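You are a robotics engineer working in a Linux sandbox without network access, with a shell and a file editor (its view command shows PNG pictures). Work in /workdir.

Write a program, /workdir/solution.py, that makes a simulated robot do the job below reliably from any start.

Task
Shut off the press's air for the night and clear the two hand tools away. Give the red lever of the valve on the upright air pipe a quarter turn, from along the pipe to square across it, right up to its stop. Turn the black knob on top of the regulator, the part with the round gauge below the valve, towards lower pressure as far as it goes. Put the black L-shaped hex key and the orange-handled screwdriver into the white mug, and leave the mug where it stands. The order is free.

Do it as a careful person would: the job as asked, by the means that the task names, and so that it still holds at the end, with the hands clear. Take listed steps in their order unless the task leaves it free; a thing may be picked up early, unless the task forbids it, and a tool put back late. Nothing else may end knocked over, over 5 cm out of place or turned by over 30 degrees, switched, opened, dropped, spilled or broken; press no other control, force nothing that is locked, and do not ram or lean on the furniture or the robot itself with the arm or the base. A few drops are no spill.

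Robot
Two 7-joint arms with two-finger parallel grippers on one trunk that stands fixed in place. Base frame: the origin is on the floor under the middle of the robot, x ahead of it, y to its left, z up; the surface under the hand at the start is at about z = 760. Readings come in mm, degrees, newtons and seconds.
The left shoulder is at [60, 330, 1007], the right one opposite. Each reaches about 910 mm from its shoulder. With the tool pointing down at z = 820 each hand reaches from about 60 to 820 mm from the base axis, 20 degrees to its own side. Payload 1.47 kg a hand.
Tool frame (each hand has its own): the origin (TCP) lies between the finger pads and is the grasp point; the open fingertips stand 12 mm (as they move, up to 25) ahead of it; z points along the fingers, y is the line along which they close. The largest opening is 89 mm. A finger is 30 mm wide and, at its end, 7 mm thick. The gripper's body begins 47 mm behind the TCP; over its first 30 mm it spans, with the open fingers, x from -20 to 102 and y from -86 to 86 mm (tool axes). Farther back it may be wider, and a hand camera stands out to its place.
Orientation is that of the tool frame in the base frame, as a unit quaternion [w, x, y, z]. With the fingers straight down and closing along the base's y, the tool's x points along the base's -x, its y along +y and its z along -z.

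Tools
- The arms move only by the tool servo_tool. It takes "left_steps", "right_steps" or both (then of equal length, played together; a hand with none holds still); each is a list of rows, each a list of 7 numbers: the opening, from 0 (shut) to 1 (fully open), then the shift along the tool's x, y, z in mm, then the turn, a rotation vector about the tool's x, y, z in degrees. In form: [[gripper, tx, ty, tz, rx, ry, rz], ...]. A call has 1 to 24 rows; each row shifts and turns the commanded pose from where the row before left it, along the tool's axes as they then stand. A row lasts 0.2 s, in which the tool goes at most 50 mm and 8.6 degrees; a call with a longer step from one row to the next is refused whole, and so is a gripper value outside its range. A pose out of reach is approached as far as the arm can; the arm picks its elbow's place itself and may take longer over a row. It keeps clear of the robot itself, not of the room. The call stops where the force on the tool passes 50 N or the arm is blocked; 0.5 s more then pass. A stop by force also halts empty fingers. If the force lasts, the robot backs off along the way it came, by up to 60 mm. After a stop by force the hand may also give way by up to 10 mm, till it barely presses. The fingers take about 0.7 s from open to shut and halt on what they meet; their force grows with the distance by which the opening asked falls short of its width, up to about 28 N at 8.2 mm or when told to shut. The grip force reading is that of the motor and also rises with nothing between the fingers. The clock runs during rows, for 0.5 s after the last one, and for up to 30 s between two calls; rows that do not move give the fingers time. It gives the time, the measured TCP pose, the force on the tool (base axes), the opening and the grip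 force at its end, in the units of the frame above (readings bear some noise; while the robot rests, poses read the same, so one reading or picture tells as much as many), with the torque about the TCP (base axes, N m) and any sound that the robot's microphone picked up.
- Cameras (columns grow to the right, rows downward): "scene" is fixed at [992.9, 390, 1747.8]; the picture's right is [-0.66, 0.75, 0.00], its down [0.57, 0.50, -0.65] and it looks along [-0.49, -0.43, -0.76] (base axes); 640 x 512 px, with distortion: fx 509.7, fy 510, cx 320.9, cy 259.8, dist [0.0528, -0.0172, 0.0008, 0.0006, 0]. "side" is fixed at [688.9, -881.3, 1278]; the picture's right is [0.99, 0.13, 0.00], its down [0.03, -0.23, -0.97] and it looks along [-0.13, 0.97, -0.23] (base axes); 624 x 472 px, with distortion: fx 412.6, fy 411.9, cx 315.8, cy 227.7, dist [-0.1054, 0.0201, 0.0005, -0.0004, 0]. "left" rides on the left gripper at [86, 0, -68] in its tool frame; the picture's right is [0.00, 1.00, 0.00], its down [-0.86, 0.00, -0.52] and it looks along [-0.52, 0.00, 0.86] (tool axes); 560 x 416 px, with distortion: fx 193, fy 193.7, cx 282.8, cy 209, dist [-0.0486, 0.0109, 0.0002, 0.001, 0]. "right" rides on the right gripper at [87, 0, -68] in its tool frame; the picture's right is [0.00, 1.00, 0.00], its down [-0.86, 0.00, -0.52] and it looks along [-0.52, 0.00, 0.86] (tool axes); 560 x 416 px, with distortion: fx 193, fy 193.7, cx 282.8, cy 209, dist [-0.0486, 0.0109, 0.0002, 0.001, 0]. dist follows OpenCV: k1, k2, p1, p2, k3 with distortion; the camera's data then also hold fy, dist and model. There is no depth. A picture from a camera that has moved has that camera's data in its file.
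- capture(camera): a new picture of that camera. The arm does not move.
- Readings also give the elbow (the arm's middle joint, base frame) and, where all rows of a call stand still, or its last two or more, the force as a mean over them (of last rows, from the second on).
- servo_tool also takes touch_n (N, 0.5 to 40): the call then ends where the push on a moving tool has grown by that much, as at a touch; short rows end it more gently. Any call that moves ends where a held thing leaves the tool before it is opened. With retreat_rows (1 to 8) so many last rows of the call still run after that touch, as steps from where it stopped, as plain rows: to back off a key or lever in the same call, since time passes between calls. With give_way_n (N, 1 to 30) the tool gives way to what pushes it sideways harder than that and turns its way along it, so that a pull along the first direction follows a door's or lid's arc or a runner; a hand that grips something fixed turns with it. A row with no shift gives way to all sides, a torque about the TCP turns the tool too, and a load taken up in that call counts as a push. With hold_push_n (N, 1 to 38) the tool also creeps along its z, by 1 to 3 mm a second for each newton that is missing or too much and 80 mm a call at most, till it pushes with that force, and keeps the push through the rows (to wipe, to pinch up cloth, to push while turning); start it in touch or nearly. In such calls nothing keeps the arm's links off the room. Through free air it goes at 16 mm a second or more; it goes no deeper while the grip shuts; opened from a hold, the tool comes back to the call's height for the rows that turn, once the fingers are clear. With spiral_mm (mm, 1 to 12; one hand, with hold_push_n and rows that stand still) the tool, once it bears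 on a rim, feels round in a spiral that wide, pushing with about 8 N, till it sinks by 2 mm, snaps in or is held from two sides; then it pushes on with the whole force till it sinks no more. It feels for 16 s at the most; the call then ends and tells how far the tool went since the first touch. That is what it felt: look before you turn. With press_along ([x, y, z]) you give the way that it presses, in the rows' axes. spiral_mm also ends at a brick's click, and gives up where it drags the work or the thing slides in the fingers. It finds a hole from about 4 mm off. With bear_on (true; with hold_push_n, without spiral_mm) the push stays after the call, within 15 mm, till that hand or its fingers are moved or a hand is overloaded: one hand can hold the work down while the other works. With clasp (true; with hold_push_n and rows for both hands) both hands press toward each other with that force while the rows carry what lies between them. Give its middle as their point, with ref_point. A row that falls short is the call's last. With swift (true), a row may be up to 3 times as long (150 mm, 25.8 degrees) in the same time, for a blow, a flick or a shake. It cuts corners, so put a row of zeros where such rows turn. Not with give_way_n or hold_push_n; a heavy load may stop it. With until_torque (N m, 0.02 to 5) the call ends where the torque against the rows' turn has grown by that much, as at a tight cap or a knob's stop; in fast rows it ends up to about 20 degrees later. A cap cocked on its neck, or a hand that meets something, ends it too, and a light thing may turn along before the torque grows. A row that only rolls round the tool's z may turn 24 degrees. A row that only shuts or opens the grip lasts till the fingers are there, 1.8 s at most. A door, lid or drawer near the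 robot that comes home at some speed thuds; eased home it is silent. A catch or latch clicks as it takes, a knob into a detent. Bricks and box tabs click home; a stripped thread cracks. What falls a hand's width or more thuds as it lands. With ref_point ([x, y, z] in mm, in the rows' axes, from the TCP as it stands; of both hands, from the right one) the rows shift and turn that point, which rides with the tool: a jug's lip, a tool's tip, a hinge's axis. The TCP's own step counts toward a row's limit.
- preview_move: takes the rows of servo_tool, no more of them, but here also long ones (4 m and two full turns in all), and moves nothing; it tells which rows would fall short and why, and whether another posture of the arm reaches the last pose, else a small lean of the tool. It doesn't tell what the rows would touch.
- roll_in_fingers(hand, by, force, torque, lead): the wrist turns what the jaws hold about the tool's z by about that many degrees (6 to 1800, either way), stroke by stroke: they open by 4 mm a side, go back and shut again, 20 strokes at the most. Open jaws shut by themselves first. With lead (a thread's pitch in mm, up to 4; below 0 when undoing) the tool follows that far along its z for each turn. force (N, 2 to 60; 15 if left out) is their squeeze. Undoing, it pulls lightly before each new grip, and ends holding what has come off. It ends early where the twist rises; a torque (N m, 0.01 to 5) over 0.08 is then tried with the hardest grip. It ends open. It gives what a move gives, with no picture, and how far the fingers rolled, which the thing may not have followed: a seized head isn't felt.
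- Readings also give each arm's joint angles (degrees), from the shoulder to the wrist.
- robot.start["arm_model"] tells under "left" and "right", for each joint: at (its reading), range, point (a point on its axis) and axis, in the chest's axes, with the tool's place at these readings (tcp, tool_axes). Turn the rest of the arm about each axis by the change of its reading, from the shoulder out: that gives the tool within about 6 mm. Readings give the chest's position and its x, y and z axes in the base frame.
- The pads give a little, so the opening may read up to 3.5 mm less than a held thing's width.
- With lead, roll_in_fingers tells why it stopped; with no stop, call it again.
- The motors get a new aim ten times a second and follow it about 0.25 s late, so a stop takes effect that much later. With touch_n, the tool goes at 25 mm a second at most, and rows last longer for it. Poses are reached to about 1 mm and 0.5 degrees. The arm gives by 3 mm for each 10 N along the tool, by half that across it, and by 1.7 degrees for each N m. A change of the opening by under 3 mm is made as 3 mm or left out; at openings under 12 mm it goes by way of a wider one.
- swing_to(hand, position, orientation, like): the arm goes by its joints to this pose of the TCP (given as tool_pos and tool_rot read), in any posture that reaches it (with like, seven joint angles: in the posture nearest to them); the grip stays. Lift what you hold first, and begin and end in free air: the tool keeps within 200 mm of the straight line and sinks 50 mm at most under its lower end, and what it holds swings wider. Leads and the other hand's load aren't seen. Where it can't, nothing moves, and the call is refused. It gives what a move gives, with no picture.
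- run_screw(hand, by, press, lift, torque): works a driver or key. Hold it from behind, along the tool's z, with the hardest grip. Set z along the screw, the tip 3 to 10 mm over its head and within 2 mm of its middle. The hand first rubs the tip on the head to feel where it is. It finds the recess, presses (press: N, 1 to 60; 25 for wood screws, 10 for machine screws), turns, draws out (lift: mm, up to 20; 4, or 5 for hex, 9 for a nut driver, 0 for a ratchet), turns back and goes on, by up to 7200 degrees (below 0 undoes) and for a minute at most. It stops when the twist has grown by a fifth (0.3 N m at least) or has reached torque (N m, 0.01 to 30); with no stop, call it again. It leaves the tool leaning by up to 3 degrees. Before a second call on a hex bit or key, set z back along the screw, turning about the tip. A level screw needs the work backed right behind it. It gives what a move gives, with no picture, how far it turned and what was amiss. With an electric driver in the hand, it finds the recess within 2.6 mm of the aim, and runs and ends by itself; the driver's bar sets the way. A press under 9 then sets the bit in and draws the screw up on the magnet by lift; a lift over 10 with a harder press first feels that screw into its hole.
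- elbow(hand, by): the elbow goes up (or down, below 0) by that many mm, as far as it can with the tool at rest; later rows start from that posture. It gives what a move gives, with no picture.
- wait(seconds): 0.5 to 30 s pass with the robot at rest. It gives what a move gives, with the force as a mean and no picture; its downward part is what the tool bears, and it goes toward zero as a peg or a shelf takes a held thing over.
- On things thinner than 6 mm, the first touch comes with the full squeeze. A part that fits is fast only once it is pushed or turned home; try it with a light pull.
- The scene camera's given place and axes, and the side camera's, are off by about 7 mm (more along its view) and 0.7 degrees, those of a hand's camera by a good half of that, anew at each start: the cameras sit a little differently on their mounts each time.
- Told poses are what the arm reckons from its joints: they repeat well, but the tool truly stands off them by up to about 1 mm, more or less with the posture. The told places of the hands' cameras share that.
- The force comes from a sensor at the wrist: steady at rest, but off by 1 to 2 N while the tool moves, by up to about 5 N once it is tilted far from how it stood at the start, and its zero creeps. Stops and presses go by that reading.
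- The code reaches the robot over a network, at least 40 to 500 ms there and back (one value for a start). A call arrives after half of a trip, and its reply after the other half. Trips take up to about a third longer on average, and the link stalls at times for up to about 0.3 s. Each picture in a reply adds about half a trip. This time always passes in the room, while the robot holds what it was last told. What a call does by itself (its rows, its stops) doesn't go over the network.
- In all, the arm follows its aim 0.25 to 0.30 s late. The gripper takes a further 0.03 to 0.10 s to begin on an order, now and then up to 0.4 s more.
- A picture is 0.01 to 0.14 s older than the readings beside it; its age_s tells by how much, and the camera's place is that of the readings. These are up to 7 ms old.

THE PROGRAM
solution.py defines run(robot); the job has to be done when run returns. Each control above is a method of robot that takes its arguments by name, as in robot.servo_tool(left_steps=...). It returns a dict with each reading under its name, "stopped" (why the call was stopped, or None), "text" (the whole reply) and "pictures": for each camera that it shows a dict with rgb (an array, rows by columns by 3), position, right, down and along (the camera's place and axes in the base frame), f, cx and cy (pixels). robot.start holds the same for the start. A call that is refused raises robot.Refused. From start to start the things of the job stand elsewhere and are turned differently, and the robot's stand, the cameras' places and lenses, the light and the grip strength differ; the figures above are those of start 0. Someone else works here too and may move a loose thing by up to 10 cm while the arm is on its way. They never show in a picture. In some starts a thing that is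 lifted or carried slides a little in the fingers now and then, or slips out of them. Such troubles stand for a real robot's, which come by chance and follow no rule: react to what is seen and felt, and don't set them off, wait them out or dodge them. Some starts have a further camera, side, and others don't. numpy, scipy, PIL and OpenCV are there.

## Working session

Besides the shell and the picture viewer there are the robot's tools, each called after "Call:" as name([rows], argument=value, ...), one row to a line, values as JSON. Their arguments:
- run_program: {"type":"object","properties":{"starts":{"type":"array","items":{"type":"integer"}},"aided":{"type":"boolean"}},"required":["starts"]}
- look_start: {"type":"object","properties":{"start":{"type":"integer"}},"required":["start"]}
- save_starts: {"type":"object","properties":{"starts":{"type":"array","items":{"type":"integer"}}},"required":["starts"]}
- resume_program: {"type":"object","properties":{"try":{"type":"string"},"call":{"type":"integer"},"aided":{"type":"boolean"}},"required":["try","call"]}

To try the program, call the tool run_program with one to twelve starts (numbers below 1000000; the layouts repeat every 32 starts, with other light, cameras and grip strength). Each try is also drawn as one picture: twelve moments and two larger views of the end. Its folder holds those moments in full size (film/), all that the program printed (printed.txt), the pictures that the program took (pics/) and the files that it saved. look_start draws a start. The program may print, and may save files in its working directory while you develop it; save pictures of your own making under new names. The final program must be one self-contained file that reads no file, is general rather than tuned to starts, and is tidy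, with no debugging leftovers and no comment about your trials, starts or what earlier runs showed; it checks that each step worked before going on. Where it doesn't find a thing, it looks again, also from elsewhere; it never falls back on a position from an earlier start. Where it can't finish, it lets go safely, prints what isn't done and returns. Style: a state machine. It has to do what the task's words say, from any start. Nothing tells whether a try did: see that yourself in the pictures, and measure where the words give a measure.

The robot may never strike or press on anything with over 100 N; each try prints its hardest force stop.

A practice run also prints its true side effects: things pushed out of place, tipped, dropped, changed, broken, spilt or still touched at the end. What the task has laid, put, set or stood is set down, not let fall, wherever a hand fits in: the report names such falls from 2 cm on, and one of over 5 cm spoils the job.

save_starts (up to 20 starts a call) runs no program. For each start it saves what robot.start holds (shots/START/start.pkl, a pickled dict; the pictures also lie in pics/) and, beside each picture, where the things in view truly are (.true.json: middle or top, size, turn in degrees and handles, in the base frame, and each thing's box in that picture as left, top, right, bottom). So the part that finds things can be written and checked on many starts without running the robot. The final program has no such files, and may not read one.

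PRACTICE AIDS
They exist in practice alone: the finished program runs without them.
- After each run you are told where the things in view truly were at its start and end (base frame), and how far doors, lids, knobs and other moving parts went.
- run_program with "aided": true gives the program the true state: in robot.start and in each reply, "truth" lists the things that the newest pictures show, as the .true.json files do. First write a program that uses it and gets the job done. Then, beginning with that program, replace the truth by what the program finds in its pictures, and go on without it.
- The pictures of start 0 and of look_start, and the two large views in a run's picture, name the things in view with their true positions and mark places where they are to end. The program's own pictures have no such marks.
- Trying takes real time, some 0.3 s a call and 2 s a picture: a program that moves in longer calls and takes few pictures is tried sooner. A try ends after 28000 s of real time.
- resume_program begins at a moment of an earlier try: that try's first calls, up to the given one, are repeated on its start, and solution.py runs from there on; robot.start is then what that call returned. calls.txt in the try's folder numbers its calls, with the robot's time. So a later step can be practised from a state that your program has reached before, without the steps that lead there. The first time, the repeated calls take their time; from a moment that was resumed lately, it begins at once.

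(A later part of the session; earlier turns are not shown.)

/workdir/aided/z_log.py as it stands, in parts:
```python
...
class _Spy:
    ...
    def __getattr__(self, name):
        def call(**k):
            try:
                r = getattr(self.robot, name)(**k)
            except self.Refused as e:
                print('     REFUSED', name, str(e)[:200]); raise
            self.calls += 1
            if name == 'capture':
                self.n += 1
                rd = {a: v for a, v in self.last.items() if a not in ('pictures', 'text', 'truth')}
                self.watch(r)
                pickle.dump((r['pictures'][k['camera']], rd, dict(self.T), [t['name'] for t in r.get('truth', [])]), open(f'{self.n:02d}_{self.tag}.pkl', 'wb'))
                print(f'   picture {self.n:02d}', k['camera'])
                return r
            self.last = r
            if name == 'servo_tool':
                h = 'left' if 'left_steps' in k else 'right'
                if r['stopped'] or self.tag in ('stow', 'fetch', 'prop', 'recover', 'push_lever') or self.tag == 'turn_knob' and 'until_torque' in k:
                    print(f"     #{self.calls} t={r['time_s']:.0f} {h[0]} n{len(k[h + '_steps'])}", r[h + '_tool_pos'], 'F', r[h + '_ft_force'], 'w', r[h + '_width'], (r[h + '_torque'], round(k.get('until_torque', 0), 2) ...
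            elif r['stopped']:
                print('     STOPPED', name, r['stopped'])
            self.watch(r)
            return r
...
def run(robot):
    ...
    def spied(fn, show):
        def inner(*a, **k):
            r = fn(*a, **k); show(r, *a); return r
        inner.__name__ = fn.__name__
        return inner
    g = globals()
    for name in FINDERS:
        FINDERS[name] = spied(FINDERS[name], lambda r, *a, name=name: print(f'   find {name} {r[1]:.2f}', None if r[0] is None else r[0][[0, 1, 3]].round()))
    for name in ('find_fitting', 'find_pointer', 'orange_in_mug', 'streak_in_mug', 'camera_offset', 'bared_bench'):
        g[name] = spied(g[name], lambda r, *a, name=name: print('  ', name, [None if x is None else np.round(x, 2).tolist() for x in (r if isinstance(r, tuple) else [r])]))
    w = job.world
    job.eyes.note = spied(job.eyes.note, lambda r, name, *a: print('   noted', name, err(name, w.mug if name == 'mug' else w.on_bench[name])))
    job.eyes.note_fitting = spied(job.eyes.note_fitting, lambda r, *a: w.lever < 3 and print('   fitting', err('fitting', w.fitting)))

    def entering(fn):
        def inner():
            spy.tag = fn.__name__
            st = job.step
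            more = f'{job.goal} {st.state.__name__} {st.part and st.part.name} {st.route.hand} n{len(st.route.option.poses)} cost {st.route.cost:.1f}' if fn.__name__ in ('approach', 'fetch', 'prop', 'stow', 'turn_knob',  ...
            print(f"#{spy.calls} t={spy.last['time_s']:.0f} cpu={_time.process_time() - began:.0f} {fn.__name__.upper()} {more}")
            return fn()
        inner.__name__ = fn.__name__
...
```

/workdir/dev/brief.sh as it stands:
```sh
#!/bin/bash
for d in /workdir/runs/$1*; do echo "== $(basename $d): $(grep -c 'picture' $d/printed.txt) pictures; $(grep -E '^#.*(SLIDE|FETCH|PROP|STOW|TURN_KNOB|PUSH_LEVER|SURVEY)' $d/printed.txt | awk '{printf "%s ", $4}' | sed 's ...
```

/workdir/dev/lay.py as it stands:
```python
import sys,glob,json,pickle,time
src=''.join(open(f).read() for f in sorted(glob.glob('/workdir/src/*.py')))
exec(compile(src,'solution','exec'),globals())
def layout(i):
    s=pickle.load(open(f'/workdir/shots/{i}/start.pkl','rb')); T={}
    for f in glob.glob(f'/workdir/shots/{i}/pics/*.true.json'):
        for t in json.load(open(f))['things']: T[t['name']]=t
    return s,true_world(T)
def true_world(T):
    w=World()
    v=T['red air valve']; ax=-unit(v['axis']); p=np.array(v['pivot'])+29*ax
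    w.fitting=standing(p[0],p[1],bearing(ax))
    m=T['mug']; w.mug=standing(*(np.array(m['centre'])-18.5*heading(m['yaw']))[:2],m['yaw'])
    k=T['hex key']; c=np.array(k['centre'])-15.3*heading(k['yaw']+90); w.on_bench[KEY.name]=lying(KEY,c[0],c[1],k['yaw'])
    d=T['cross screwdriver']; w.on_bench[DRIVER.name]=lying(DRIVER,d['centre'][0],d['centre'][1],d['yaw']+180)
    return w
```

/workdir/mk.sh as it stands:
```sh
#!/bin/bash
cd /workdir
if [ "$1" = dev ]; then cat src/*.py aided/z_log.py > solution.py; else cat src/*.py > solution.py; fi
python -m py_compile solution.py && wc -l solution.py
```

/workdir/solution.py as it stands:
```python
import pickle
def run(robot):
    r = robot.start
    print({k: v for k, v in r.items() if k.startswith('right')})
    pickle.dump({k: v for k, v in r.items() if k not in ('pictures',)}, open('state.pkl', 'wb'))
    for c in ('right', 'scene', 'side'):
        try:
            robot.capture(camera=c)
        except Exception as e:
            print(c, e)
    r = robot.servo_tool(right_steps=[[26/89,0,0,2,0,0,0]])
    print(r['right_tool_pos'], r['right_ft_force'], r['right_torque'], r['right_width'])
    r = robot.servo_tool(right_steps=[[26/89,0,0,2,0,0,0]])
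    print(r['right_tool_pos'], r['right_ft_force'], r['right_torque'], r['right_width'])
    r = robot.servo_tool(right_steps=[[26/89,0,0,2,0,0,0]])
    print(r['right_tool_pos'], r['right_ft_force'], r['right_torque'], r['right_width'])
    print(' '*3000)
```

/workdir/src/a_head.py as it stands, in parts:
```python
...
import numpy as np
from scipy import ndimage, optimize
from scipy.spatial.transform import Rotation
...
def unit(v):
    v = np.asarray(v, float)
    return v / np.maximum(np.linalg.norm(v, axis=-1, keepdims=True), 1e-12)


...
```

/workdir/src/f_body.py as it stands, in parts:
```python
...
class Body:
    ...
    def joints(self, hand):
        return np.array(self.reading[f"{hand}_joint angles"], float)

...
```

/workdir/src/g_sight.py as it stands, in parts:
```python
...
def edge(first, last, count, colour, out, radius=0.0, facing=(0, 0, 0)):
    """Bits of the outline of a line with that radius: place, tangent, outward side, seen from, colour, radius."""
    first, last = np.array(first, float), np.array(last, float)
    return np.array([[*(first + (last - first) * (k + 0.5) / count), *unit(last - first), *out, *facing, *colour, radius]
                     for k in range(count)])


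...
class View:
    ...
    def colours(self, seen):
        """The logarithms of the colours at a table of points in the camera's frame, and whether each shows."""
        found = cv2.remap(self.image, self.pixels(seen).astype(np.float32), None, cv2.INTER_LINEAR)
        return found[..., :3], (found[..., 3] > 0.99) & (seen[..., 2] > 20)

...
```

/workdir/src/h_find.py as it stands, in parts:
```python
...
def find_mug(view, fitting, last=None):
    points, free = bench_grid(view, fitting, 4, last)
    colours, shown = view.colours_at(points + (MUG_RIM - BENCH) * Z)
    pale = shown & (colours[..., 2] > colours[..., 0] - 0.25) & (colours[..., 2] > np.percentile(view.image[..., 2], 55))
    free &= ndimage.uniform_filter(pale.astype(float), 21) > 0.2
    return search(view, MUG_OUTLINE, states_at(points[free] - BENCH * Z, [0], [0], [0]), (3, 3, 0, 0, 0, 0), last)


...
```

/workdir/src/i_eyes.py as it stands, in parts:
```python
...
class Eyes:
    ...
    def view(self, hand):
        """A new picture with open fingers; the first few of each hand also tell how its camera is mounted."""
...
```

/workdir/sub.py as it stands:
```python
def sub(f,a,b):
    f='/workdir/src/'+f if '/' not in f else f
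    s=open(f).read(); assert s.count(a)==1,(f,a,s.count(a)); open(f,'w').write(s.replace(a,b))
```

```bash
cd /workdir; python - <<'EOF'
from sub import sub
sub('g_sight.py','''    return np.array([[*(first + (last - first) * (k + 0.5) / count), *unit(last - first), *out, *facing, *colour, radius]
                     for k in range(count)])''','''    places = [first + (last - first) * (k + 0.5) / count for k in range(count)]
    return np.array([[*place, *unit(last - first), *out, *facing, *colour, radius] for place in places])''')
sub('h_find.py','''    pale = shown & (colours[..., 2] > colours[..., 0] - 0.25) & (colours[..., 2] > np.percentile(view.image[..., 2], 55))
''','''    pale = shown & (colours[..., 2] > np.maximum(colours[..., 0] - 0.25, np.percentile(view.image[..., 2], 55)))
''')
EOF
./mk.sh; awk 'length>120{print FILENAME": "FNR}' solution.py; python - <<'EOF'
import ast,re,collections
s=open('/workdir/solution.py').read(); t=ast.parse(s)
names=set()
for n in ast.walk(t):
    if isinstance(n,(ast.FunctionDef,ast.ClassDef)): names.add(n.name)
    if isinstance(n,ast.Name) and isinstance(n.ctx,ast.Store): names.add(n.id)
    if isinstance(n,ast.Attribute) and isinstance(n.ctx,ast.Store): names.add(n.attr)
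    if isinstance(n,ast.alias): names.add(n.asname or n.name)
    if isinstance(n,ast.arg): names.add(n.arg)
print([n for n in names if len(re.findall(r'\b'+n+r'\b',s))<2])
# blank lines before top-level things
L=s.split('\n')
for i,l in enumerate(L):
    if l.startswith(('def ','class ','@dataclass','# -----')) and not L[i-1].startswith('@'):
        k=0
        while L[i-1-k]=='': k+=1
        if k!=2 and not L[i-1-k].startswith('# ----'): print(i+1,k,l[:50])
print(re.findall(r'truth|pickle|open\(|print\(.*',s))
EOF
python -m pyflakes solution.py 2>&1 | head
```

```text
1784 solution.py
['optimize']
382 0 # ------------------------------------------------
814 0 # ------------------------------------------------
['open(', 'open(', 'open(', 'print(f"Setback in \'{state.__name__}\': {setback}.")', 'print(f"The {hand} arm stays where it is: {setback}.")', 'print(f"Not done: {\'; \'.join(left)}." if left else "Done.")']
python3.13: No module named pyflakes
```

Call:
run_program(starts=[1024,1025,1026,1027,1028,1029,1030,1031,1032,1033,1049])

```text
start 1024: the program ran to its end; ended at 472 s after 218 calls; force stops 0; side effects: none; picture: runs/034_start1024/film.png
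truly, at the start (base frame, mm): red air valve middle [821.0, 50.0, 1179.0], turned to 0.0 degrees (shut 90.0, open 0.0); pressure knob middle [850.0, -45.0, 971.0], turned to 200.0 degrees (shut 0.0, open 320.0); hex key middle [715.0, 158.0, 762.0], turned -12.0 degrees; mug middle [473.0, 50.0, 807.0], turned 166.0 degrees; cross screwdriver middle [581.0, -139.0, 775.0], turned 55.0 degrees
truly, at the end (base frame, mm): red air valve middle [821.0, 104.0, 1125.0], turned to 90.0 degrees (shut 90.0, open 0.0); pressure knob middle [850.0, -45.0, 971.0], turned to -0.0 degrees (shut 0.0, open 320.0); hex key middle [508.0, 38.0, 814.0], turned -162.0 degrees; mug middle [473.0, 50.0, 807.0], turned 166.0 degrees; cross screwdriver middle [484.0, 69.0, 863.0], turned 91.0 degrees
truly, parts that move: red air valve turns from 90 (shut) to 0 (open) degrees: 0 at the start, 0 to 90 on the way, 90 at the end; pressure knob turns from 0 (shut) to 320 (open) degrees: 200 at the start, -0 to 200 on the way, -0 at the end; gauge needle turns from 0 (shut) to 270 (open) degrees: 135 at the start, 1.1 to 135 on the way, 1.1 at the end
Setback in 'prop': the fingers did not close on the hex key.
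Setback in 'prop': the hex key slipped out of the fingers.
Done.

start 1025: the program ran to its end; ended at 375 s after 209 calls; force stops 0; side effects: none; picture: runs/034_start1025/film.png
truly, at the start (base frame, mm): red air valve middle [821.0, 50.0, 1179.0], turned to 0.0 degrees (shut 90.0, open 0.0); pressure knob middle [850.0, -45.0, 971.0], turned to 200.0 degrees (shut 0.0, open 320.0); hex key middle [553.0, 134.0, 762.0], turned 70.0 degrees; mug middle [379.0, -103.0, 807.0], turned -153.0 degrees; cross screwdriver middle [676.0, -200.0, 775.0], turned -40.0 degrees
truly, at the end (base frame, mm): red air valve middle [821.0, 104.0, 1125.0], turned to 90.0 degrees (shut 90.0, open 0.0); pressure knob middle [850.0, -45.0, 971.0], turned to 0.0 degrees (shut 0.0, open 320.0); hex key middle [396.0, -118.0, 814.0], turned 125.0 degrees; mug middle [379.0, -103.0, 807.0], turned -153.0 degrees; cross screwdriver middle [400.0, -117.0, 865.0], turned -69.0 degrees
truly, parts that move: red air valve turns from 90 (shut) to 0 (open) degrees: 0 at the start, 0 to 90 on the way, 90 at the end; pressure knob turns from 0 (shut) to 320 (open) degrees: 200 at the start, -0 to 200 on the way, 0 at the end; gauge needle turns from 0 (shut) to 270 (open) degrees: 135 at the start, 1.1 to 135 on the way, 1.1 at the end
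Setback in 'prop': the hex key slipped out of the fingers.
Done.

start 1026: the program ran to its end; ended at 350 s after 191 calls; force stops 0; side effects: none; picture: runs/034_start1026/film.png
truly, at the start (base frame, mm): red air valve middle [871.0, 200.0, 1179.0], turned to 0.0 degrees (shut 90.0, open 0.0); pressure knob middle [900.0, 105.0, 971.0], turned to 200.0 degrees (shut 0.0, open 320.0); hex key middle [808.0, 79.0, 762.0], turned -82.0 degrees; mug middle [353.0, 142.0, 807.0], turned -61.0 degrees; cross screwdriver middle [669.0, 43.0, 775.0], turned 17.0 degrees
truly, at the end (base frame, mm): red air valve middle [871.0, 254.0, 1125.0], turned to 90.0 degrees (shut 90.0, open 0.0); pressure knob middle [900.0, 105.0, 971.0], turned to 0.0 degrees (shut 0.0, open 320.0); hex key middle [346.0, 143.0, 814.0], turned 94.0 degrees; mug middle [353.0, 142.0, 807.0], turned -61.0 degrees; cross screwdriver middle [326.0, 142.0, 862.0], turned -129.0 degrees
truly, parts that move: red air valve turns from 90 (shut) to 0 (open) degrees: 0 at the start, 0 to 90 on the way, 90 at the end; pressure knob turns from 0 (shut) to 320 (open) degrees: 200 at the start, -0 to 200.6 on the way, 0 at the end; gauge needle turns from 0 (shut) to 270 (open) degrees: 135 at the start, 1.1 to 135 on the way, 1.1 at the end
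Done.

start 1027: the program ran to its end; ended at 351 s after 195 calls; force stops 1, the hardest at 50 N; side effects: none; picture: runs/034_start1027/film.png
truly, at the start (base frame, mm): red air valve middle [821.0, 50.0, 1179.0], turned to 0.0 degrees (shut 90.0, open 0.0); pressure knob middle [850.0, -45.0, 971.0], turned to 200.0 degrees (shut 0.0, open 320.0); hex key middle [652.0, 10.0, 762.0], turned -175.0 degrees; mug middle [448.0, 3.0, 807.0], turned 45.0 degrees; cross screwdriver middle [436.0, -329.0, 775.0], turned -87.0 degrees
truly, at the end (base frame, mm): red air valve middle [821.0, 104.0, 1125.0], turned to 90.0 degrees (shut 90.0, open 0.0); pressure knob middle [850.0, -45.0, 971.0], turned to -0.0 degrees (shut 0.0, open 320.0); hex key middle [455.0, -14.0, 814.0], turned -161.0 degrees; mug middle [448.0, 3.0, 807.0], turned 45.0 degrees; cross screwdriver middle [456.0, -22.0, 862.0], turned -23.0 degrees
truly, parts that move: red air valve turns from 90 (shut) to 0 (open) degrees: 0 at the start, 0 to 90 on the way, 90 at the end; pressure knob turns from 0 (shut) to 320 (open) degrees: 200 at the start, -0 to 200 on the way, -0 at the end; gauge needle turns from 0 (shut) to 270 (open) degrees: 135 at the start, 1.1 to 135 on the way, 1.1 at the end
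Setback in 'prop': the hex key slipped out of the fingers.
Setback in 'stow': the right arm found no way to swing.
Setback in 'survey': the right arm found no way to swing.
Done.

start 1028: the program ran to its end; ended at 374 s after 211 calls; force stops 1, the hardest at 50 N; side effects: none; picture: runs/034_start1028/film.png
truly, at the start (base frame, mm): red air valve middle [821.0, 50.0, 1179.0], turned to 0.0 degrees (shut 90.0, open 0.0); pressure knob middle [850.0, -45.0, 971.0], turned to 200.0 degrees (shut 0.0, open 320.0); hex key middle [543.0, -243.0, 762.0], turned -93.0 degrees; mug middle [324.0, -34.0, 807.0], turned 96.0 degrees; cross screwdriver middle [365.0, -251.0, 775.0], turned 54.0 degrees
truly, at the end (base frame, mm): red air valve middle [821.0, 104.0, 1125.0], turned to 90.0 degrees (shut 90.0, open 0.0); pressure knob middle [850.0, -45.0, 971.0], turned to 0.0 degrees (shut 0.0, open 320.0); hex key middle [312.0, -38.0, 814.0], turned -14.0 degrees; mug middle [324.0, -34.0, 807.0], turned 96.0 degrees; cross screwdriver middle [308.0, -39.0, 865.0], turned 154.0 degrees
truly, parts that move: red air valve turns from 90 (shut) to 0 (open) degrees: 0 at the start, 0 to 90 on the way, 90 at the end; pressure knob turns from 0 (shut) to 320 (open) degrees: 200 at the start, -0 to 200 on the way, 0 at the end; gauge needle turns from 0 (shut) to 270 (open) degrees: 135 at the start, 1.1 to 135 on the way, 1.1 at the end
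Setback in 'prop': the hex key slipped out of the fingers.
Setback in 'prop': the hex key slipped out of the fingers.
Done.

start 1029: the program ran to its end; ended at 459 s after 223 calls; force stops 0; side effects: none; picture: runs/034_start1029/film.png
truly, at the start (base frame, mm): red air valve middle [821.0, 50.0, 1179.0], turned to 0.0 degrees (shut 90.0, open 0.0); pressure knob middle [850.0, -45.0, 971.0], turned to 200.0 degrees (shut 0.0, open 320.0); hex key middle [630.0, -200.0, 762.0], turned 53.0 degrees; mug middle [353.0, -268.0, 807.0], turned -142.0 degrees; cross screwdriver middle [543.0, -183.0, 775.0], turned -94.0 degrees
truly, at the end (base frame, mm): red air valve middle [821.0, 104.0, 1125.0], turned to 90.0 degrees (shut 90.0, open 0.0); pressure knob middle [850.0, -45.0, 971.0], turned to 0.0 degrees (shut 0.0, open 320.0); hex key middle [369.0, -270.0, 815.0], turned 153.0 degrees; mug middle [353.0, -268.0, 807.0], turned -142.0 degrees; cross screwdriver middle [372.0, -280.0, 864.0], turned -67.0 degrees
truly, parts that move: red air valve turns from 90 (shut) to 0 (open) degrees: 0 at the start, 0 to 90 on the way, 90 at the end; pressure knob turns from 0 (shut) to 320 (open) degrees: 200 at the start, -0 to 200 on the way, 0 at the end; gauge needle turns from 0 (shut) to 270 (open) degrees: 135 at the start, 1.1 to 135 on the way, 1.1 at the end
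Done.

start 1030: the program ran to its end; ended at 297 s after 153 calls; force stops 0; side effects: none; picture: runs/034_start1030/film.png
truly, at the start (base frame, mm): red air valve middle [871.0, -100.0, 1179.0], turned to 0.0 degrees (shut 90.0, open 0.0); pressure knob middle [900.0, -195.0, 971.0], turned to 200.0 degrees (shut 0.0, open 320.0); hex key middle [683.0, -63.0, 762.0], turned 157.0 degrees; mug middle [422.0, -22.0, 807.0], turned 100.0 degrees; cross screwdriver middle [607.0, -231.0, 775.0], turned -149.0 degrees
truly, at the end (base frame, mm): red air valve middle [871.0, -46.0, 1125.0], turned to 90.0 degrees (shut 90.0, open 0.0); pressure knob middle [900.0, -195.0, 971.0], turned to -0.0 degrees (shut 0.0, open 320.0); hex key middle [435.0, -58.0, 814.0], turned 162.0 degrees; mug middle [422.0, -22.0, 807.0], turned 100.0 degrees; cross screwdriver middle [440.0, -57.0, 865.0], turned -32.0 degrees
truly, parts that move: red air valve turns from 90 (shut) to 0 (open) degrees: 0 at the start, 0 to 90 on the way, 90 at the end; pressure knob turns from 0 (shut) to 320 (open) degrees: 200 at the start, -0 to 200 on the way, -0 at the end; gauge needle turns from 0 (shut) to 270 (open) degrees: 135 at the start, 1.1 to 135 on the way, 1.1 at the end
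Done.

start 1031: the program ran to its end; ended at 344 s after 168 calls; force stops 0; side effects: none; picture: runs/034_start1031/film.png
truly, at the start (base frame, mm): red air valve middle [821.0, 50.0, 1179.0], turned to 0.0 degrees (shut 90.0, open 0.0); pressure knob middle [850.0, -45.0, 971.0], turned to 200.0 degrees (shut 0.0, open 320.0); hex key middle [638.0, 146.0, 762.0], turned -84.0 degrees; mug middle [355.0, 69.0, 807.0], turned -99.0 degrees; cross screwdriver middle [554.0, -146.0, 775.0], turned 37.0 degrees
truly, at the end (base frame, mm): red air valve middle [821.0, 104.0, 1125.0], turned to 90.0 degrees (shut 90.0, open 0.0); pressure knob middle [850.0, -45.0, 971.0], turned to -0.0 degrees (shut 0.0, open 320.0); hex key middle [378.0, 88.0, 814.0], turned -142.0 degrees; mug middle [355.0, 69.0, 807.0], turned -99.0 degrees; cross screwdriver middle [341.0, 102.0, 866.0], turned 118.0 degrees
truly, parts that move: red air valve turns from 90 (shut) to 0 (open) degrees: 0 at the start, 0 to 90 on the way, 90 at the end; pressure knob turns from 0 (shut) to 320 (open) degrees: 200 at the start, -0 to 200.1 on the way, -0 at the end; gauge needle turns from 0 (shut) to 270 (open) degrees: 1.1 at the start, 1.1 to 1.1 on the way, 1.1 at the end
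Done.

start 1032: the program ran to its end; ended at 379 s after 210 calls; force stops 0; side effects: none; picture: runs/034_start1032/film.png
truly, at the start (base frame, mm): red air valve middle [871.0, 200.0, 1179.0], turned to 0.0 degrees (shut 90.0, open 0.0); pressure knob middle [900.0, 105.0, 971.0], turned to 200.0 degrees (shut 0.0, open 320.0); hex key middle [599.0, 146.0, 762.0], turned -106.0 degrees; mug middle [336.0, 241.0, 807.0], turned 85.0 degrees; cross screwdriver middle [480.0, -130.0, 775.0], turned 41.0 degrees
truly, at the end (base frame, mm): red air valve middle [871.0, 254.0, 1125.0], turned to 90.0 degrees (shut 90.0, open 0.0); pressure knob middle [900.0, 105.0, 971.0], turned to 0.0 degrees (shut 0.0, open 320.0); hex key middle [338.0, 239.0, 815.0], turned -65.0 degrees; mug middle [336.0, 241.0, 807.0], turned 85.0 degrees; cross screwdriver middle [326.0, 239.0, 867.0], turned 115.0 degrees
truly, parts that move: red air valve turns from 90 (shut) to 0 (open) degrees: 0 at the start, 0 to 90 on the way, 90 at the end; pressure knob turns from 0 (shut) to 320 (open) degrees: 200 at the start, -0 to 200.1 on the way, 0 at the end; gauge needle turns from 0 (shut) to 270 (open) degrees: 135 at the start, 1.1 to 135 on the way, 1.1 at the end
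Setback in 'prop': the hex key slipped out of the fingers.
Setback in 'stow': the hex key slipped out of the fingers.
Setback in 'stow': the screwdriver slipped out of the fingers.
Done.

start 1033: the program ran to its end; ended at 290 s after 172 calls; force stops 0; side effects: none; picture: runs/034_start1033/film.png
truly, at the start (base frame, mm): red air valve middle [821.0, 50.0, 1179.0], turned to 0.0 degrees (shut 90.0, open 0.0); pressure knob middle [850.0, -45.0, 971.0], turned to 200.0 degrees (shut 0.0, open 320.0); hex key middle [505.0, -280.0, 762.0], turned -51.0 degrees; mug middle [301.0, -140.0, 807.0], turned -96.0 degrees; cross screwdriver middle [405.0, -403.0, 775.0], turned 91.0 degrees
truly, at the end (base frame, mm): red air valve middle [821.0, 104.0, 1125.0], turned to 90.0 degrees (shut 90.0, open 0.0); pressure knob middle [850.0, -45.0, 971.0], turned to 0.0 degrees (shut 0.0, open 320.0); hex key middle [289.0, -111.0, 813.0], turned -49.0 degrees; mug middle [301.0, -140.0, 807.0], turned -96.0 degrees; cross screwdriver middle [284.0, -136.0, 862.0], turned -145.0 degrees
truly, parts that move: red air valve turns from 90 (shut) to 0 (open) degrees: 0 at the start, 0 to 90 on the way, 90 at the end; pressure knob turns from 0 (shut) to 320 (open) degrees: 200 at the start, -0 to 200 on the way, 0 at the end; gauge needle turns from 0 (shut) to 270 (open) degrees: 135 at the start, 1.1 to 135 on the way, 1.1 at the end
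Done.

start 1049: the program ran to its end; ended at 350 s after 192 calls; force stops 1, the hardest at 61 N; side effects: none; picture: runs/034_start1049/film.png
truly, at the start (base frame, mm): red air valve middle [871.0, 0.0, 1179.0], turned to 0.0 degrees (shut 90.0, open 0.0); pressure knob middle [900.0, -95.0, 971.0], turned to 200.0 degrees (shut 0.0, open 320.0); hex key middle [621.0, -80.0, 762.0], turned 109.0 degrees; mug middle [348.0, -75.0, 807.0], turned -32.0 degrees; cross screwdriver middle [816.0, -189.0, 775.0], turned 53.0 degrees
truly, at the end (base frame, mm): red air valve middle [871.0, 54.0, 1125.0], turned to 90.0 degrees (shut 90.0, open 0.0); pressure knob middle [900.0, -95.0, 971.0], turned to -0.0 degrees (shut 0.0, open 320.0); hex key middle [333.0, -64.0, 805.0], turned -53.0 degrees; mug middle [348.0, -75.0, 807.0], turned -32.0 degrees; cross screwdriver middle [323.0, -43.0, 862.0], turned 107.0 degrees
truly, parts that move: red air valve turns from 90 (shut) to 0 (open) degrees: 0 at the start, 0 to 90 on the way, 90 at the end; pressure knob turns from 0 (shut) to 320 (open) degrees: 200 at the start, -0 to 200.2 on the way, -0 at the end; gauge needle turns from 0 (shut) to 270 (open) degrees: 135 at the start, 1.1 to 135 on the way, 1.1 at the end
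Setback in 'stow': the right arm was stopped in a swing (stopped (right hand): the force on the tool passed its limit at 61 N (the readings are from after the stop); the commanded pose is now the measured one).
Done.
```

```bash
cd /workdir; for s in 1049 1027 1028; do echo == $s; cat runs/034_start$s/printed.txt | cut -c1-200; ls runs/034_start$s runs/034_start$s/film | tr '\n' ' '; echo; grep -v -E "^[0-9]+ [0-9.]+ s (servo_tool|swing_to|capture)$" runs/034_start$s/calls.txt | head; done; tail -50 runs/034_start1049/calls.txt | tr '\n' ';'
```

```text
== 1049
Setback in 'stow': the right arm was stopped in a swing (stopped (right hand): the force on the tool passed its limit at 61 N (the readings are from after the stop); the commanded pose is now the meas
Done.
runs/034_start1049: calls.txt film film.png pics printed.txt solution.py  runs/034_start1049/film: 00_0s.png 01_25s.png 02_42s.png 03_69s.png 04_88s.png 05_112s.png 06_133s.png 07_168s.png 08_198s.png 09_254s.png 10_296s.png 11_350s.png 
== 1027
Setback in 'prop': the hex key slipped out of the fingers.
Setback in 'stow': the right arm found no way to swing.
Setback in 'survey': the right arm found no way to swing.
Done.
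runs/034_start1027: calls.txt film film.png pics printed.txt solution.py  runs/034_start1027/film: 00_0s.png 01_23s.png 02_39s.png 03_61s.png 04_91s.png 05_107s.png 06_136s.png 07_164s.png 08_207s.png 09_259s.png 10_302s.png 11_351s.png 
== 1028
Setback in 'prop': the hex key slipped out of the fingers.
Setback in 'prop': the hex key slipped out of the fingers.
Done.
runs/034_start1028: calls.txt film film.png pics printed.txt solution.py  runs/034_start1028/film: 00_0s.png 01_25s.png 02_46s.png 03_68s.png 04_96s.png 05_117s.png 06_147s.png 07_175s.png 08_223s.png 09_286s.png 10_329s.png 11_374s.png 
143 246.6 s servo_tool;144 248.3 s servo_tool;145 254.4 s servo_tool;146 256.3 s servo_tool;147 258.2 s servo_tool;148 260.5 s servo_tool;149 260.7 s capture;150 264.6 s swing_to;151 265.9 s swing_to;152 266.1 s capture;153 269.5 s servo_tool;154 270.8 s servo_tool;155 273.0 s servo_tool;156 274.1 s servo_tool;157 276.0 s servo_tool;158 279.5 s servo_tool;159 279.8 s capture;160 284.5 s servo_tool;161 285.6 s servo_tool;162 287.4 s servo_tool;163 289.4 s swing_to;164 291.2 s swing_to;165 293.8 s swing_to;166 296.4 s swing_to;167 296.6 s capture;168 304.5 s swing_to;169 307.0 s swing_to;170 308.7 s swing_to;171 310.3 s swing_to;172 311.8 s servo_tool;173 312.0 s capture;174 314.9 s servo_tool;175 316.3 s servo_tool;176 318.4 s servo_tool;177 319.6 s servo_tool;178 321.6 s servo_tool;179 326.7 s servo_tool;180 326.9 s capture;181 331.7 s servo_tool;182 332.8 s servo_tool;183 334.6 s servo_tool;184 336.5 s swing_to;185 338.2 s swing_to;186 339.8 s swing_to;187 341.7 s swing_to;188 343.4 s swing_to;189 345.1 s swing_to;190 345.3 s capture;191 348.0 s swing_to;192 349.7 s swing_to;
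```

View /workdir/runs/034_start1049/film.png

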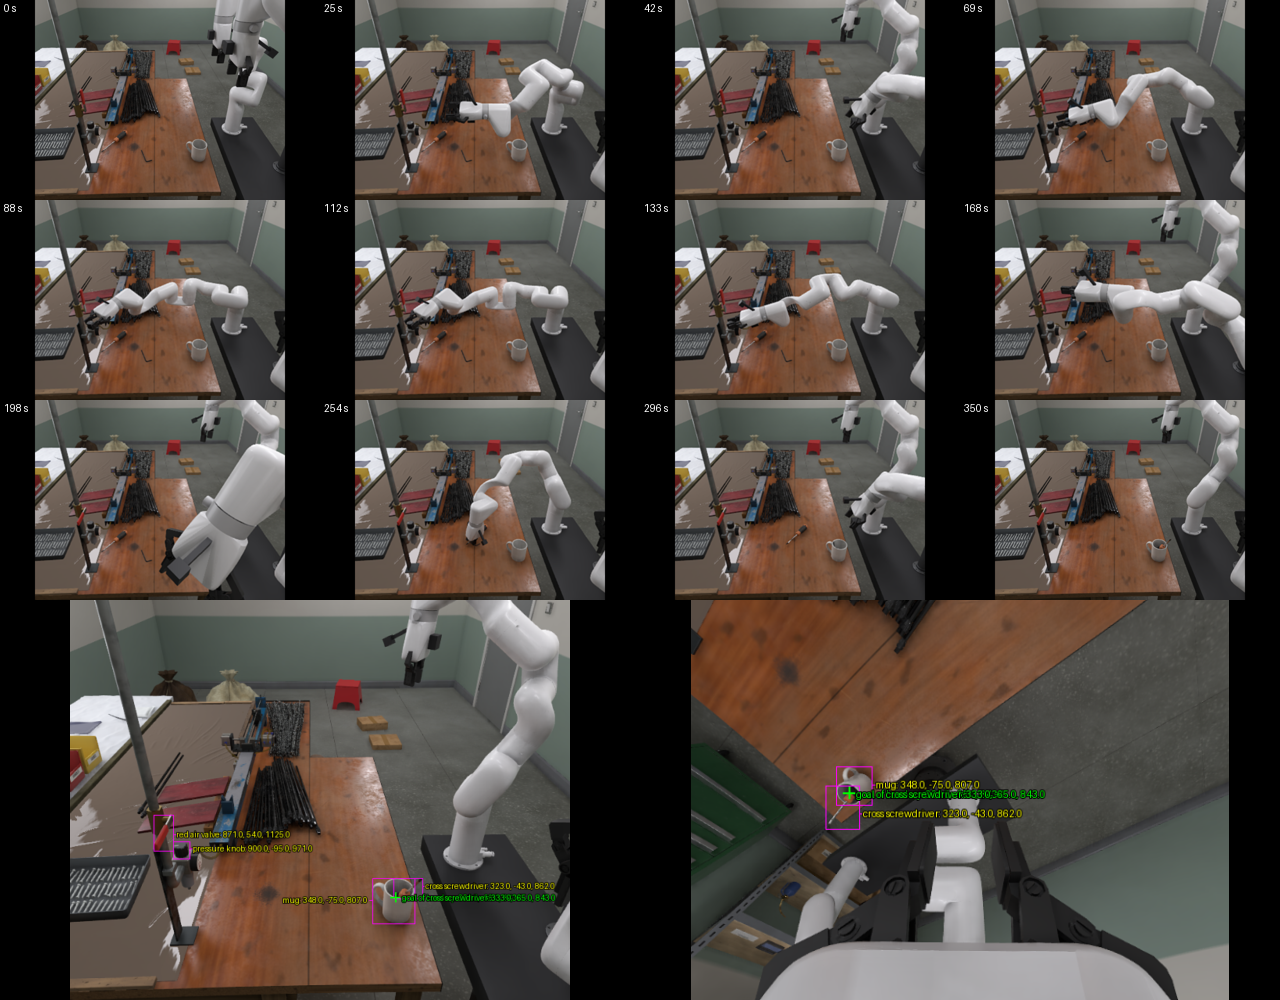

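```bash
cd /workdir; python - <<'EOF'
s=open('aided/z_log.py').read()
s=s.replace('''            self.last = r
            if name == 'servo_tool':''','''            if r['stopped'] and 'passed its limit' in r['stopped']:
                h = k.get('hand') or ('left' if 'left_steps' in k else 'right')
                print('     FORCE', name, h, self.last[h + '_joint angles'], '->', r[h + '_joint angles'], 'like', np.round(k.get('like', 0), 1).tolist(), r[h + '_width'], r[h + '_tool_pos'], r[h + '_ft_force'], r[h + '_torque'], r['stopped'][:90], r.get('sound'))
            self.last = r
            if name == 'servo_tool':''')
s=s.replace('''    w = job.world
''','''    w = job.world
    job.planner.swing_path = spied(job.planner.swing_path, lambda r, *a: r or print('   NOSWING', a[0], [np.round(x, 1).tolist() for x in a[1:]]))
    job.body.hop = spied(job.body.hop, lambda r, h, q: r or print('   BADHOP', h, q.round(1).tolist(), job.body.joints(h).tolist()))
''')
open('aided/z_log.py','w').write(s)
from sub import sub
sub('a_head.py','from scipy import ndimage, optimize','from scipy import ndimage')
for f in ('c_world','d_plan','e_ways','f_body','g_sight','h_find','i_eyes','j_job','b_arm','a_head'):
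    p=f'src/{f}.py'; t=open(p).read().strip('\n')+'\n'
    open(p,'w').write(t if f=='a_head' else '\n\n'+t)
EOF
sed -i 's/^import sys,glob,json,pickle,time$/import sys,glob,json,pickle,time\nfrom scipy import optimize/' dev/lay.py; sed -i "s/'Setback|REFUSED|STOPPED|/'Setback|REFUSED|STOPPED|FORCE|NOSWING|BADHOP|/; s/cut -c1-200; done/cut -c1-420; done/" dev/brief.sh; ./mk.sh dev
```

```text
1893 solution.py
```

Call:
run_program(starts=[1049,1027,1028], aided=true)

```text
start 1049: the program ran to its end; ended at 345 s after 195 calls; force stops 0; side effects: none; picture: runs/035_start1049/film.png
truly, at the start (base frame, mm): red air valve middle [871.0, 0.0, 1179.0], turned to 0.0 degrees (shut 90.0, open 0.0); pressure knob middle [900.0, -95.0, 971.0], turned to 200.0 degrees (shut 0.0, open 320.0); hex key middle [621.0, -80.0, 762.0], turned 109.0 degrees; mug middle [348.0, -75.0, 807.0], turned -32.0 degrees; cross screwdriver middle [816.0, -189.0, 775.0], turned 53.0 degrees
truly, at the end (base frame, mm): red air valve middle [871.0, 54.0, 1125.0], turned to 90.0 degrees (shut 90.0, open 0.0); pressure knob middle [900.0, -95.0, 971.0], turned to 0.0 degrees (shut 0.0, open 320.0); hex key middle [346.0, -74.0, 815.0], turned 171.0 degrees; mug middle [348.0, -74.0, 807.0], turned -32.0 degrees; cross screwdriver middle [312.0, -58.0, 866.0], turned -164.0 degrees
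truly, parts that move: red air valve turns from 90 (shut) to 0 (open) degrees: 0 at the start, 0 to 90 on the way, 90 at the end; pressure knob turns from 0 (shut) to 320 (open) degrees: 200 at the start, -0 to 200 on the way, 0 at the end; gauge needle turns from 0 (shut) to 270 (open) degrees: 135 at the start, 1.1 to 135 on the way, 1.1 at the end

start 1027: the program ran to its end; ended at 305 s after 166 calls; force stops 0; side effects: none; picture: runs/035_start1027/film.png
truly, at the start (base frame, mm): red air valve middle [821.0, 50.0, 1179.0], turned to 0.0 degrees (shut 90.0, open 0.0); pressure knob middle [850.0, -45.0, 971.0], turned to 200.0 degrees (shut 0.0, open 320.0); hex key middle [652.0, 10.0, 762.0], turned -175.0 degrees; mug middle [448.0, 3.0, 807.0], turned 45.0 degrees; cross screwdriver middle [436.0, -329.0, 775.0], turned -87.0 degrees
truly, at the end (base frame, mm): red air valve middle [821.0, 104.0, 1125.0], turned to 90.0 degrees (shut 90.0, open 0.0); pressure knob middle [850.0, -45.0, 971.0], turned to -0.0 degrees (shut 0.0, open 320.0); hex key middle [454.0, -15.0, 814.0], turned -167.0 degrees; mug middle [448.0, 3.0, 807.0], turned 45.0 degrees; cross screwdriver middle [455.0, -24.0, 862.0], turned -26.0 degrees
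truly, parts that move: red air valve turns from 90 (shut) to 0 (open) degrees: 0 at the start, 0 to 90 on the way, 90 at the end; pressure knob turns from 0 (shut) to 320 (open) degrees: 200 at the start, -0 to 200 on the way, -0 at the end; gauge needle turns from 0 (shut) to 270 (open) degrees: 1.1 at the start, 1.1 to 1.1 on the way, 1.1 at the end

start 1028: the program ran to its end; ended at 324 s after 177 calls; force stops 0; side effects: none; picture: runs/035_start1028/film.png
truly, at the start (base frame, mm): red air valve middle [821.0, 50.0, 1179.0], turned to 0.0 degrees (shut 90.0, open 0.0); pressure knob middle [850.0, -45.0, 971.0], turned to 200.0 degrees (shut 0.0, open 320.0); hex key middle [543.0, -243.0, 762.0], turned -93.0 degrees; mug middle [324.0, -34.0, 807.0], turned 96.0 degrees; cross screwdriver middle [365.0, -251.0, 775.0], turned 54.0 degrees
truly, at the end (base frame, mm): red air valve middle [821.0, 104.0, 1125.0], turned to 90.0 degrees (shut 90.0, open 0.0); pressure knob middle [850.0, -45.0, 971.0], turned to 0.0 degrees (shut 0.0, open 320.0); hex key middle [332.0, -41.0, 809.0], turned -150.0 degrees; mug middle [324.0, -34.0, 807.0], turned 96.0 degrees; cross screwdriver middle [331.0, -80.0, 867.0], turned -52.0 degrees
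truly, parts that move: red air valve turns from 90 (shut) to 0 (open) degrees: 0 at the start, 0 to 90 on the way, 90 at the end; pressure knob turns from 0 (shut) to 320 (open) degrees: 200 at the start, -0 to 200 on the way, 0 at the end; gauge needle turns from 0 (shut) to 270 (open) degrees: 135 at the start, 1.1 to 135 on the way, 1.1 at the end
```

```bash
cd /workdir; dev/brief.sh 035
```

```text
== 035_start1027: 16 pictures; ? K V p ST ST ? ? ? ? ? ? ? ? ? 
   NOSWING right [[60.3, 28.5, 25.1, 127.4, -81.7, 101.6, -23.8], [-35.0, -25.0, 0.0, 80.0, 0.0, 122.0, 0.0], 42.0, [-33.5, -24.8, -0.6, 79.8, -0.5, 122.1, 0.7]]
   NOSWING right [[60.3, 28.5, 25.1, 127.4, -81.7, 101.6, -23.8], [-35.0, -25.0, 0.0, 80.0, 0.0, 122.0, 0.0], 42.0, [-33.5, -24.8, -0.6, 79.8, -0.5, 122.1, 0.7]]
   NOSWING right [[60.3, 28.5, 25.1, 127.4, -81.7, 101.6, -23.8], [-35.0, -25.0, 0.0, 80.0, 0.0, 122.0, 0.0], 42.0, [-33.5, -24.8, -0.6, 79.8, -0.5, 122.1, 0.7]]
   NOSWING right [[60.3, 28.5, 25.1, 127.4, -81.7, 101.6, -23.8], [-35.0, -25.0, 0.0, 80.0, 0.0, 122.0, 0.0], 42.0, [-33.5, -24.8, -0.6, 79.8, -0.5, 122.1, 0.7]]
Setback in 'stow': the right arm found no way to swing.
   NOSWING right [[60.3, 28.5, 25.1, 127.4, -81.7, 101.6, -23.8], [-35.0, -25.0, 0.0, 80.0, 0.0, 122.0, 0.0], 42.0, [-33.5, -24.8, -0.6, 79.8, -0.5, 122.1, 0.7]]
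   NOSWING right [[60.3, 28.5, 25.1, 127.4, -81.7, 101.6, -23.8], [-35.0, -25.0, 0.0, 80.0, 0.0, 122.0, 0.0], 42.0, [-33.5, -24.8, -0.6, 79.8, -0.5, 122.1, 0.7]]
   NOSWING right [[60.3, 28.5, 25.1, 127.4, -81.7, 101.6, -23.8], [-35.0, -25.0, 0.0, 80.0, 0.0, 122.0, 0.0], 42.0, [-33.5, -24.8, -0.6, 79.8, -0.5, 122.1, 0.7]]
   NOSWING right [[60.3, 28.5, 25.1, 127.4, -81.7, 101.6, -23.8], [-35.0, -25.0, 0.0, 80.0, 0.0, 122.0, 0.0], 42.0, [-33.5, -24.8, -0.6, 79.8, -0.5, 122.1, 0.7]]
Setback in 'survey': the right arm found no way to swing.
   NOSWING right [[60.3, 28.5, 25.1, 127.4, -81.7, 101.6, -23.8], [-35.0, -25.0, 0.0, 80.0, 0.0, 122.0, 0.0], 42.0, [-33.5, -24.8, -0.6, 79.8, -0.5, 122.1, 0.7]]
   NOSWING right [[60.3, 28.5, 25.1, 127.4, -81.7, 101.6, -23.8], [-35.0, -25.0, 0.0, 80.0, 0.0, 122.0, 0.0], 42.0, [-33.5, -24.8, -0.6, 79.8, -0.5, 122.1, 0.7]]
   NOSWING right [[60.3, 28.5, 25.1, 127.4, -81.7, 101.6, -23.8], [-35.0, -25.0, 0.0, 80.0, 0.0, 122.0, 0.0], 42.0, [-33.5, -24.8, -0.6, 79.8, -0.5, 122.1, 0.7]]
   NOSWING right [[60.3, 28.5, 25.1, 127.4, -81.7, 101.6, -23.8], [-35.0, -25.0, 0.0, 80.0, 0.0, 122.0, 0.0], 42.0, [-33.5, -24.8, -0.6, 79.8, -0.5, 122.1, 0.7]]
Setback in 'survey': the right arm found no way to swing.
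   NOSWING right [[60.3, 28.5, 25.1, 127.4, -81.7, 101.6, -23.8], [-35.0, -25.0, 0.0, 80.0, 0.0, 122.0, 0.0], 42.0, [-33.5, -24.8, -0.6, 79.8, -0.5, 122.1, 0.7]]
   NOSWING right [[60.3, 28.5, 25.1, 127.4, -81.7, 101.6, -23.8], [-35.0, -25.0, 0.0, 80.0, 0.0, 122.0, 0.0], 42.0, [-33.5, -24.8, -0.6, 79.8, -0.5, 122.1, 0.7]]
   NOSWING right [[60.3, 28.5, 25.1, 127.4, -81.7, 101.6, -23.8], [-35.0, -25.0, 0.0, 80.0, 0.0, 122.0, 0.0], 42.0, [-33.5, -24.8, -0.6, 79.8, -0.5, 122.1, 0.7]]
   NOSWING right [[60.3, 28.5, 25.1, 127.4, -81.7, 101.6, -23.8], [-35.0, -25.0, 0.0, 80.0, 0.0, 122.0, 0.0], 42.0, [-33.5, -24.8, -0.6, 79.8, -0.5, 122.1, 0.7]]
Setback in 'survey': the right arm found no way to swing.
   NOSWING right [[60.3, 28.5, 25.1, 127.4, -81.7, 101.6, -23.8], [-35.0, -25.0, 0.0, 80.0, 0.0, 122.0, 0.0], 42.0, [-33.5, -24.8, -0.6, 79.8, -0.5, 122.1, 0.7]]
   NOSWING right [[60.3, 28.5, 25.1, 127.4, -81.7, 101.6, -23.8], [-35.0, -25.0, 0.0, 80.0, 0.0, 122.0, 0.0], 42.0, [-33.5, -24.8, -0.6, 79.8, -0.5, 122.1, 0.7]]
   NOSWING right [[60.3, 28.5, 25.1, 127.4, -81.7, 101.6, -23.8], [-35.0, -25.0, 0.0, 80.0, 0.0, 122.0, 0.0], 42.0, [-33.5, -24.8, -0.6, 79.8, -0.5, 122.1, 0.7]]
   NOSWING right [[60.3, 28.5, 25.1, 127.4, -81.7, 101.6, -23.8], [-35.0, -25.0, 0.0, 80.0, 0.0, 122.0, 0.0], 42.0, [-33.5, -24.8, -0.6, 79.8, -0.5, 122.1, 0.7]]
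Setback in 'survey': the right arm found no way to swing.
   NOSWING right [[60.3, 28.5, 25.1, 127.4, -81.7, 101.6, -23.8], [-35.0, -25.0, 0.0, 80.0, 0.0, 122.0, 0.0], 42.0, [-33.5, -24.8, -0.6, 79.8, -0.5, 122.1, 0.7]]
   NOSWING right [[60.3, 28.5, 25.1, 127.4, -81.7, 101.6, -23.8], [-35.0, -25.0, 0.0, 80.0, 0.0, 122.0, 0.0], 42.0, [-33.5, -24.8, -0.6, 79.8, -0.5, 122.1, 0.7]]
   NOSWING right [[60.3, 28.5, 25.1, 127.4, -81.7, 101.6, -23.8], [-35.0, -25.0, 0.0, 80.0, 0.0, 122.0, 0.0], 42.0, [-33.5, -24.8, -0.6, 79.8, -0.5, 122.1, 0.7]]
   NOSWING right [[60.3, 28.5, 25.1, 127.4, -81.7, 101.6, -23.8], [-35.0, -25.0, 0.0, 80.0, 0.0, 122.0, 0.0], 42.0, [-33.5, -24.8, -0.6, 79.8, -0.5, 122.1, 0.7]]
Setback in 'survey': the right arm found no way to swing.
   NOSWING right [[60.3, 28.5, 25.1, 127.4, -81.7, 101.6, -23.8], [-35.0, -25.0, 0.0, 80.0, 0.0, 122.0, 0.0], 42.0, [-33.5, -24.8, -0.6, 79.8, -0.5, 122.1, 0.7]]
   NOSWING right [[60.3, 28.5, 25.1, 127.4, -81.7, 101.6, -23.8], [-35.0, -25.0, 0.0, 80.0, 0.0, 122.0, 0.0], 42.0, [-33.5, -24.8, -0.6, 79.8, -0.5, 122.1, 0.7]]
   NOSWING right [[60.3, 28.5, 25.1, 127.4, -81.7, 101.6, -23.8], [-35.0, -25.0, 0.0, 80.0, 0.0, 122.0, 0.0], 42.0, [-33.5, -24.8, -0.6, 79.8, -0.5, 122.1, 0.7]]
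   NOSWING right [[60.3, 28.5, 25.1, 127.4, -81.7, 101.6, -23.8], [-35.0, -25.0, 0.0, 80.0, 0.0, 122.0, 0.0], 42.0, [-33.5, -24.8, -0.6, 79.8, -0.5, 122.1, 0.7]]
Setback in 'survey': the right arm found no way to swing.
   NOSWING right [[60.3, 28.5, 25.1, 127.4, -81.7, 101.6, -23.8], [-35.0, -25.0, 0.0, 80.0, 0.0, 122.0, 0.0], 42.0, [-33.5, -24.8, -0.6, 79.8, -0.5, 122.1, 0.7]]
   NOSWING right [[60.3, 28.5, 25.1, 127.4, -81.7, 101.6, -23.8], [-35.0, -25.0, 0.0, 80.0, 0.0, 122.0, 0.0], 42.0, [-33.5, -24.8, -0.6, 79.8, -0.5, 122.1, 0.7]]
   NOSWING right [[60.3, 28.5, 25.1, 127.4, -81.7, 101.6, -23.8], [-35.0, -25.0, 0.0, 80.0, 0.0, 122.0, 0.0], 42.0, [-33.5, -24.8, -0.6, 79.8, -0.5, 122.1, 0.7]]
   NOSWING right [[60.3, 28.5, 25.1, 127.4, -81.7, 101.6, -23.8], [-35.0, -25.0, 0.0, 80.0, 0.0, 122.0, 0.0], 42.0, [-33.5, -24.8, -0.6, 79.8, -0.5, 122.1, 0.7]]
Setback in 'survey': the right arm found no way to swing.
   NOSWING right [[60.3, 28.5, 25.1, 127.4, -81.7, 101.6, -23.8], [-35.0, -25.0, 0.0, 80.0, 0.0, 122.0, 0.0], 42.0, [-33.5, -24.8, -0.6, 79.8, -0.5, 122.1, 0.7]]
   NOSWING right [[60.3, 28.5, 25.1, 127.4, -81.7, 101.6, -23.8], [-35.0, -25.0, 0.0, 80.0, 0.0, 122.0, 0.0], 42.0, [-33.5, -24.8, -0.6, 79.8, -0.5, 122.1, 0.7]]
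   NOSWING right [[60.3, 28.5, 25.1, 127.4, -81.7, 101.6, -23.8], [-35.0, -25.0, 0.0, 80.0, 0.0, 122.0, 0.0], 42.0, [-33.5, -24.8, -0.6, 79.8, -0.5, 122.1, 0.7]]
   NOSWING right [[60.3, 28.5, 25.1, 127.4, -81.7, 101.6, -23.8], [-35.0, -25.0, 0.0, 80.0, 0.0, 122.0, 0.0], 42.0, [-33.5, -24.8, -0.6, 79.8, -0.5, 122.1, 0.7]]
Setback in 'survey': the right arm found no way to swing.
   NOSWING right [[60.3, 28.5, 25.1, 127.4, -81.7, 101.6, -23.8], [4.4, -24.8, 42.7, 130.1, -8.4, 47.3, 52.5], 42.0, [-33.5, -24.8, -0.6, 79.8, -0.5, 122.1, 0.7]]
   NOSWING right [[60.3, 28.5, 25.1, 127.4, -81.7, 101.6, -23.8], [4.4, -24.8, 42.7, 130.1, -8.4, 47.3, 52.5], 42.0, [-33.5, -24.8, -0.6, 79.8, -0.5, 122.1, 0.7]]
   NOSWING right [[60.3, 28.5, 25.1, 127.4, -81.7, 101.6, -23.8], [4.4, -24.8, 42.7, 130.1, -8.4, 47.3, 52.5], 42.0, [-33.5, -24.8, -0.6, 79.8, -0.5, 122.1, 0.7]]
== 035_start1028: 16 pictures; ? K V p ST ST 
== 035_start1049: 19 pictures; ? K V f p ST ST 
```

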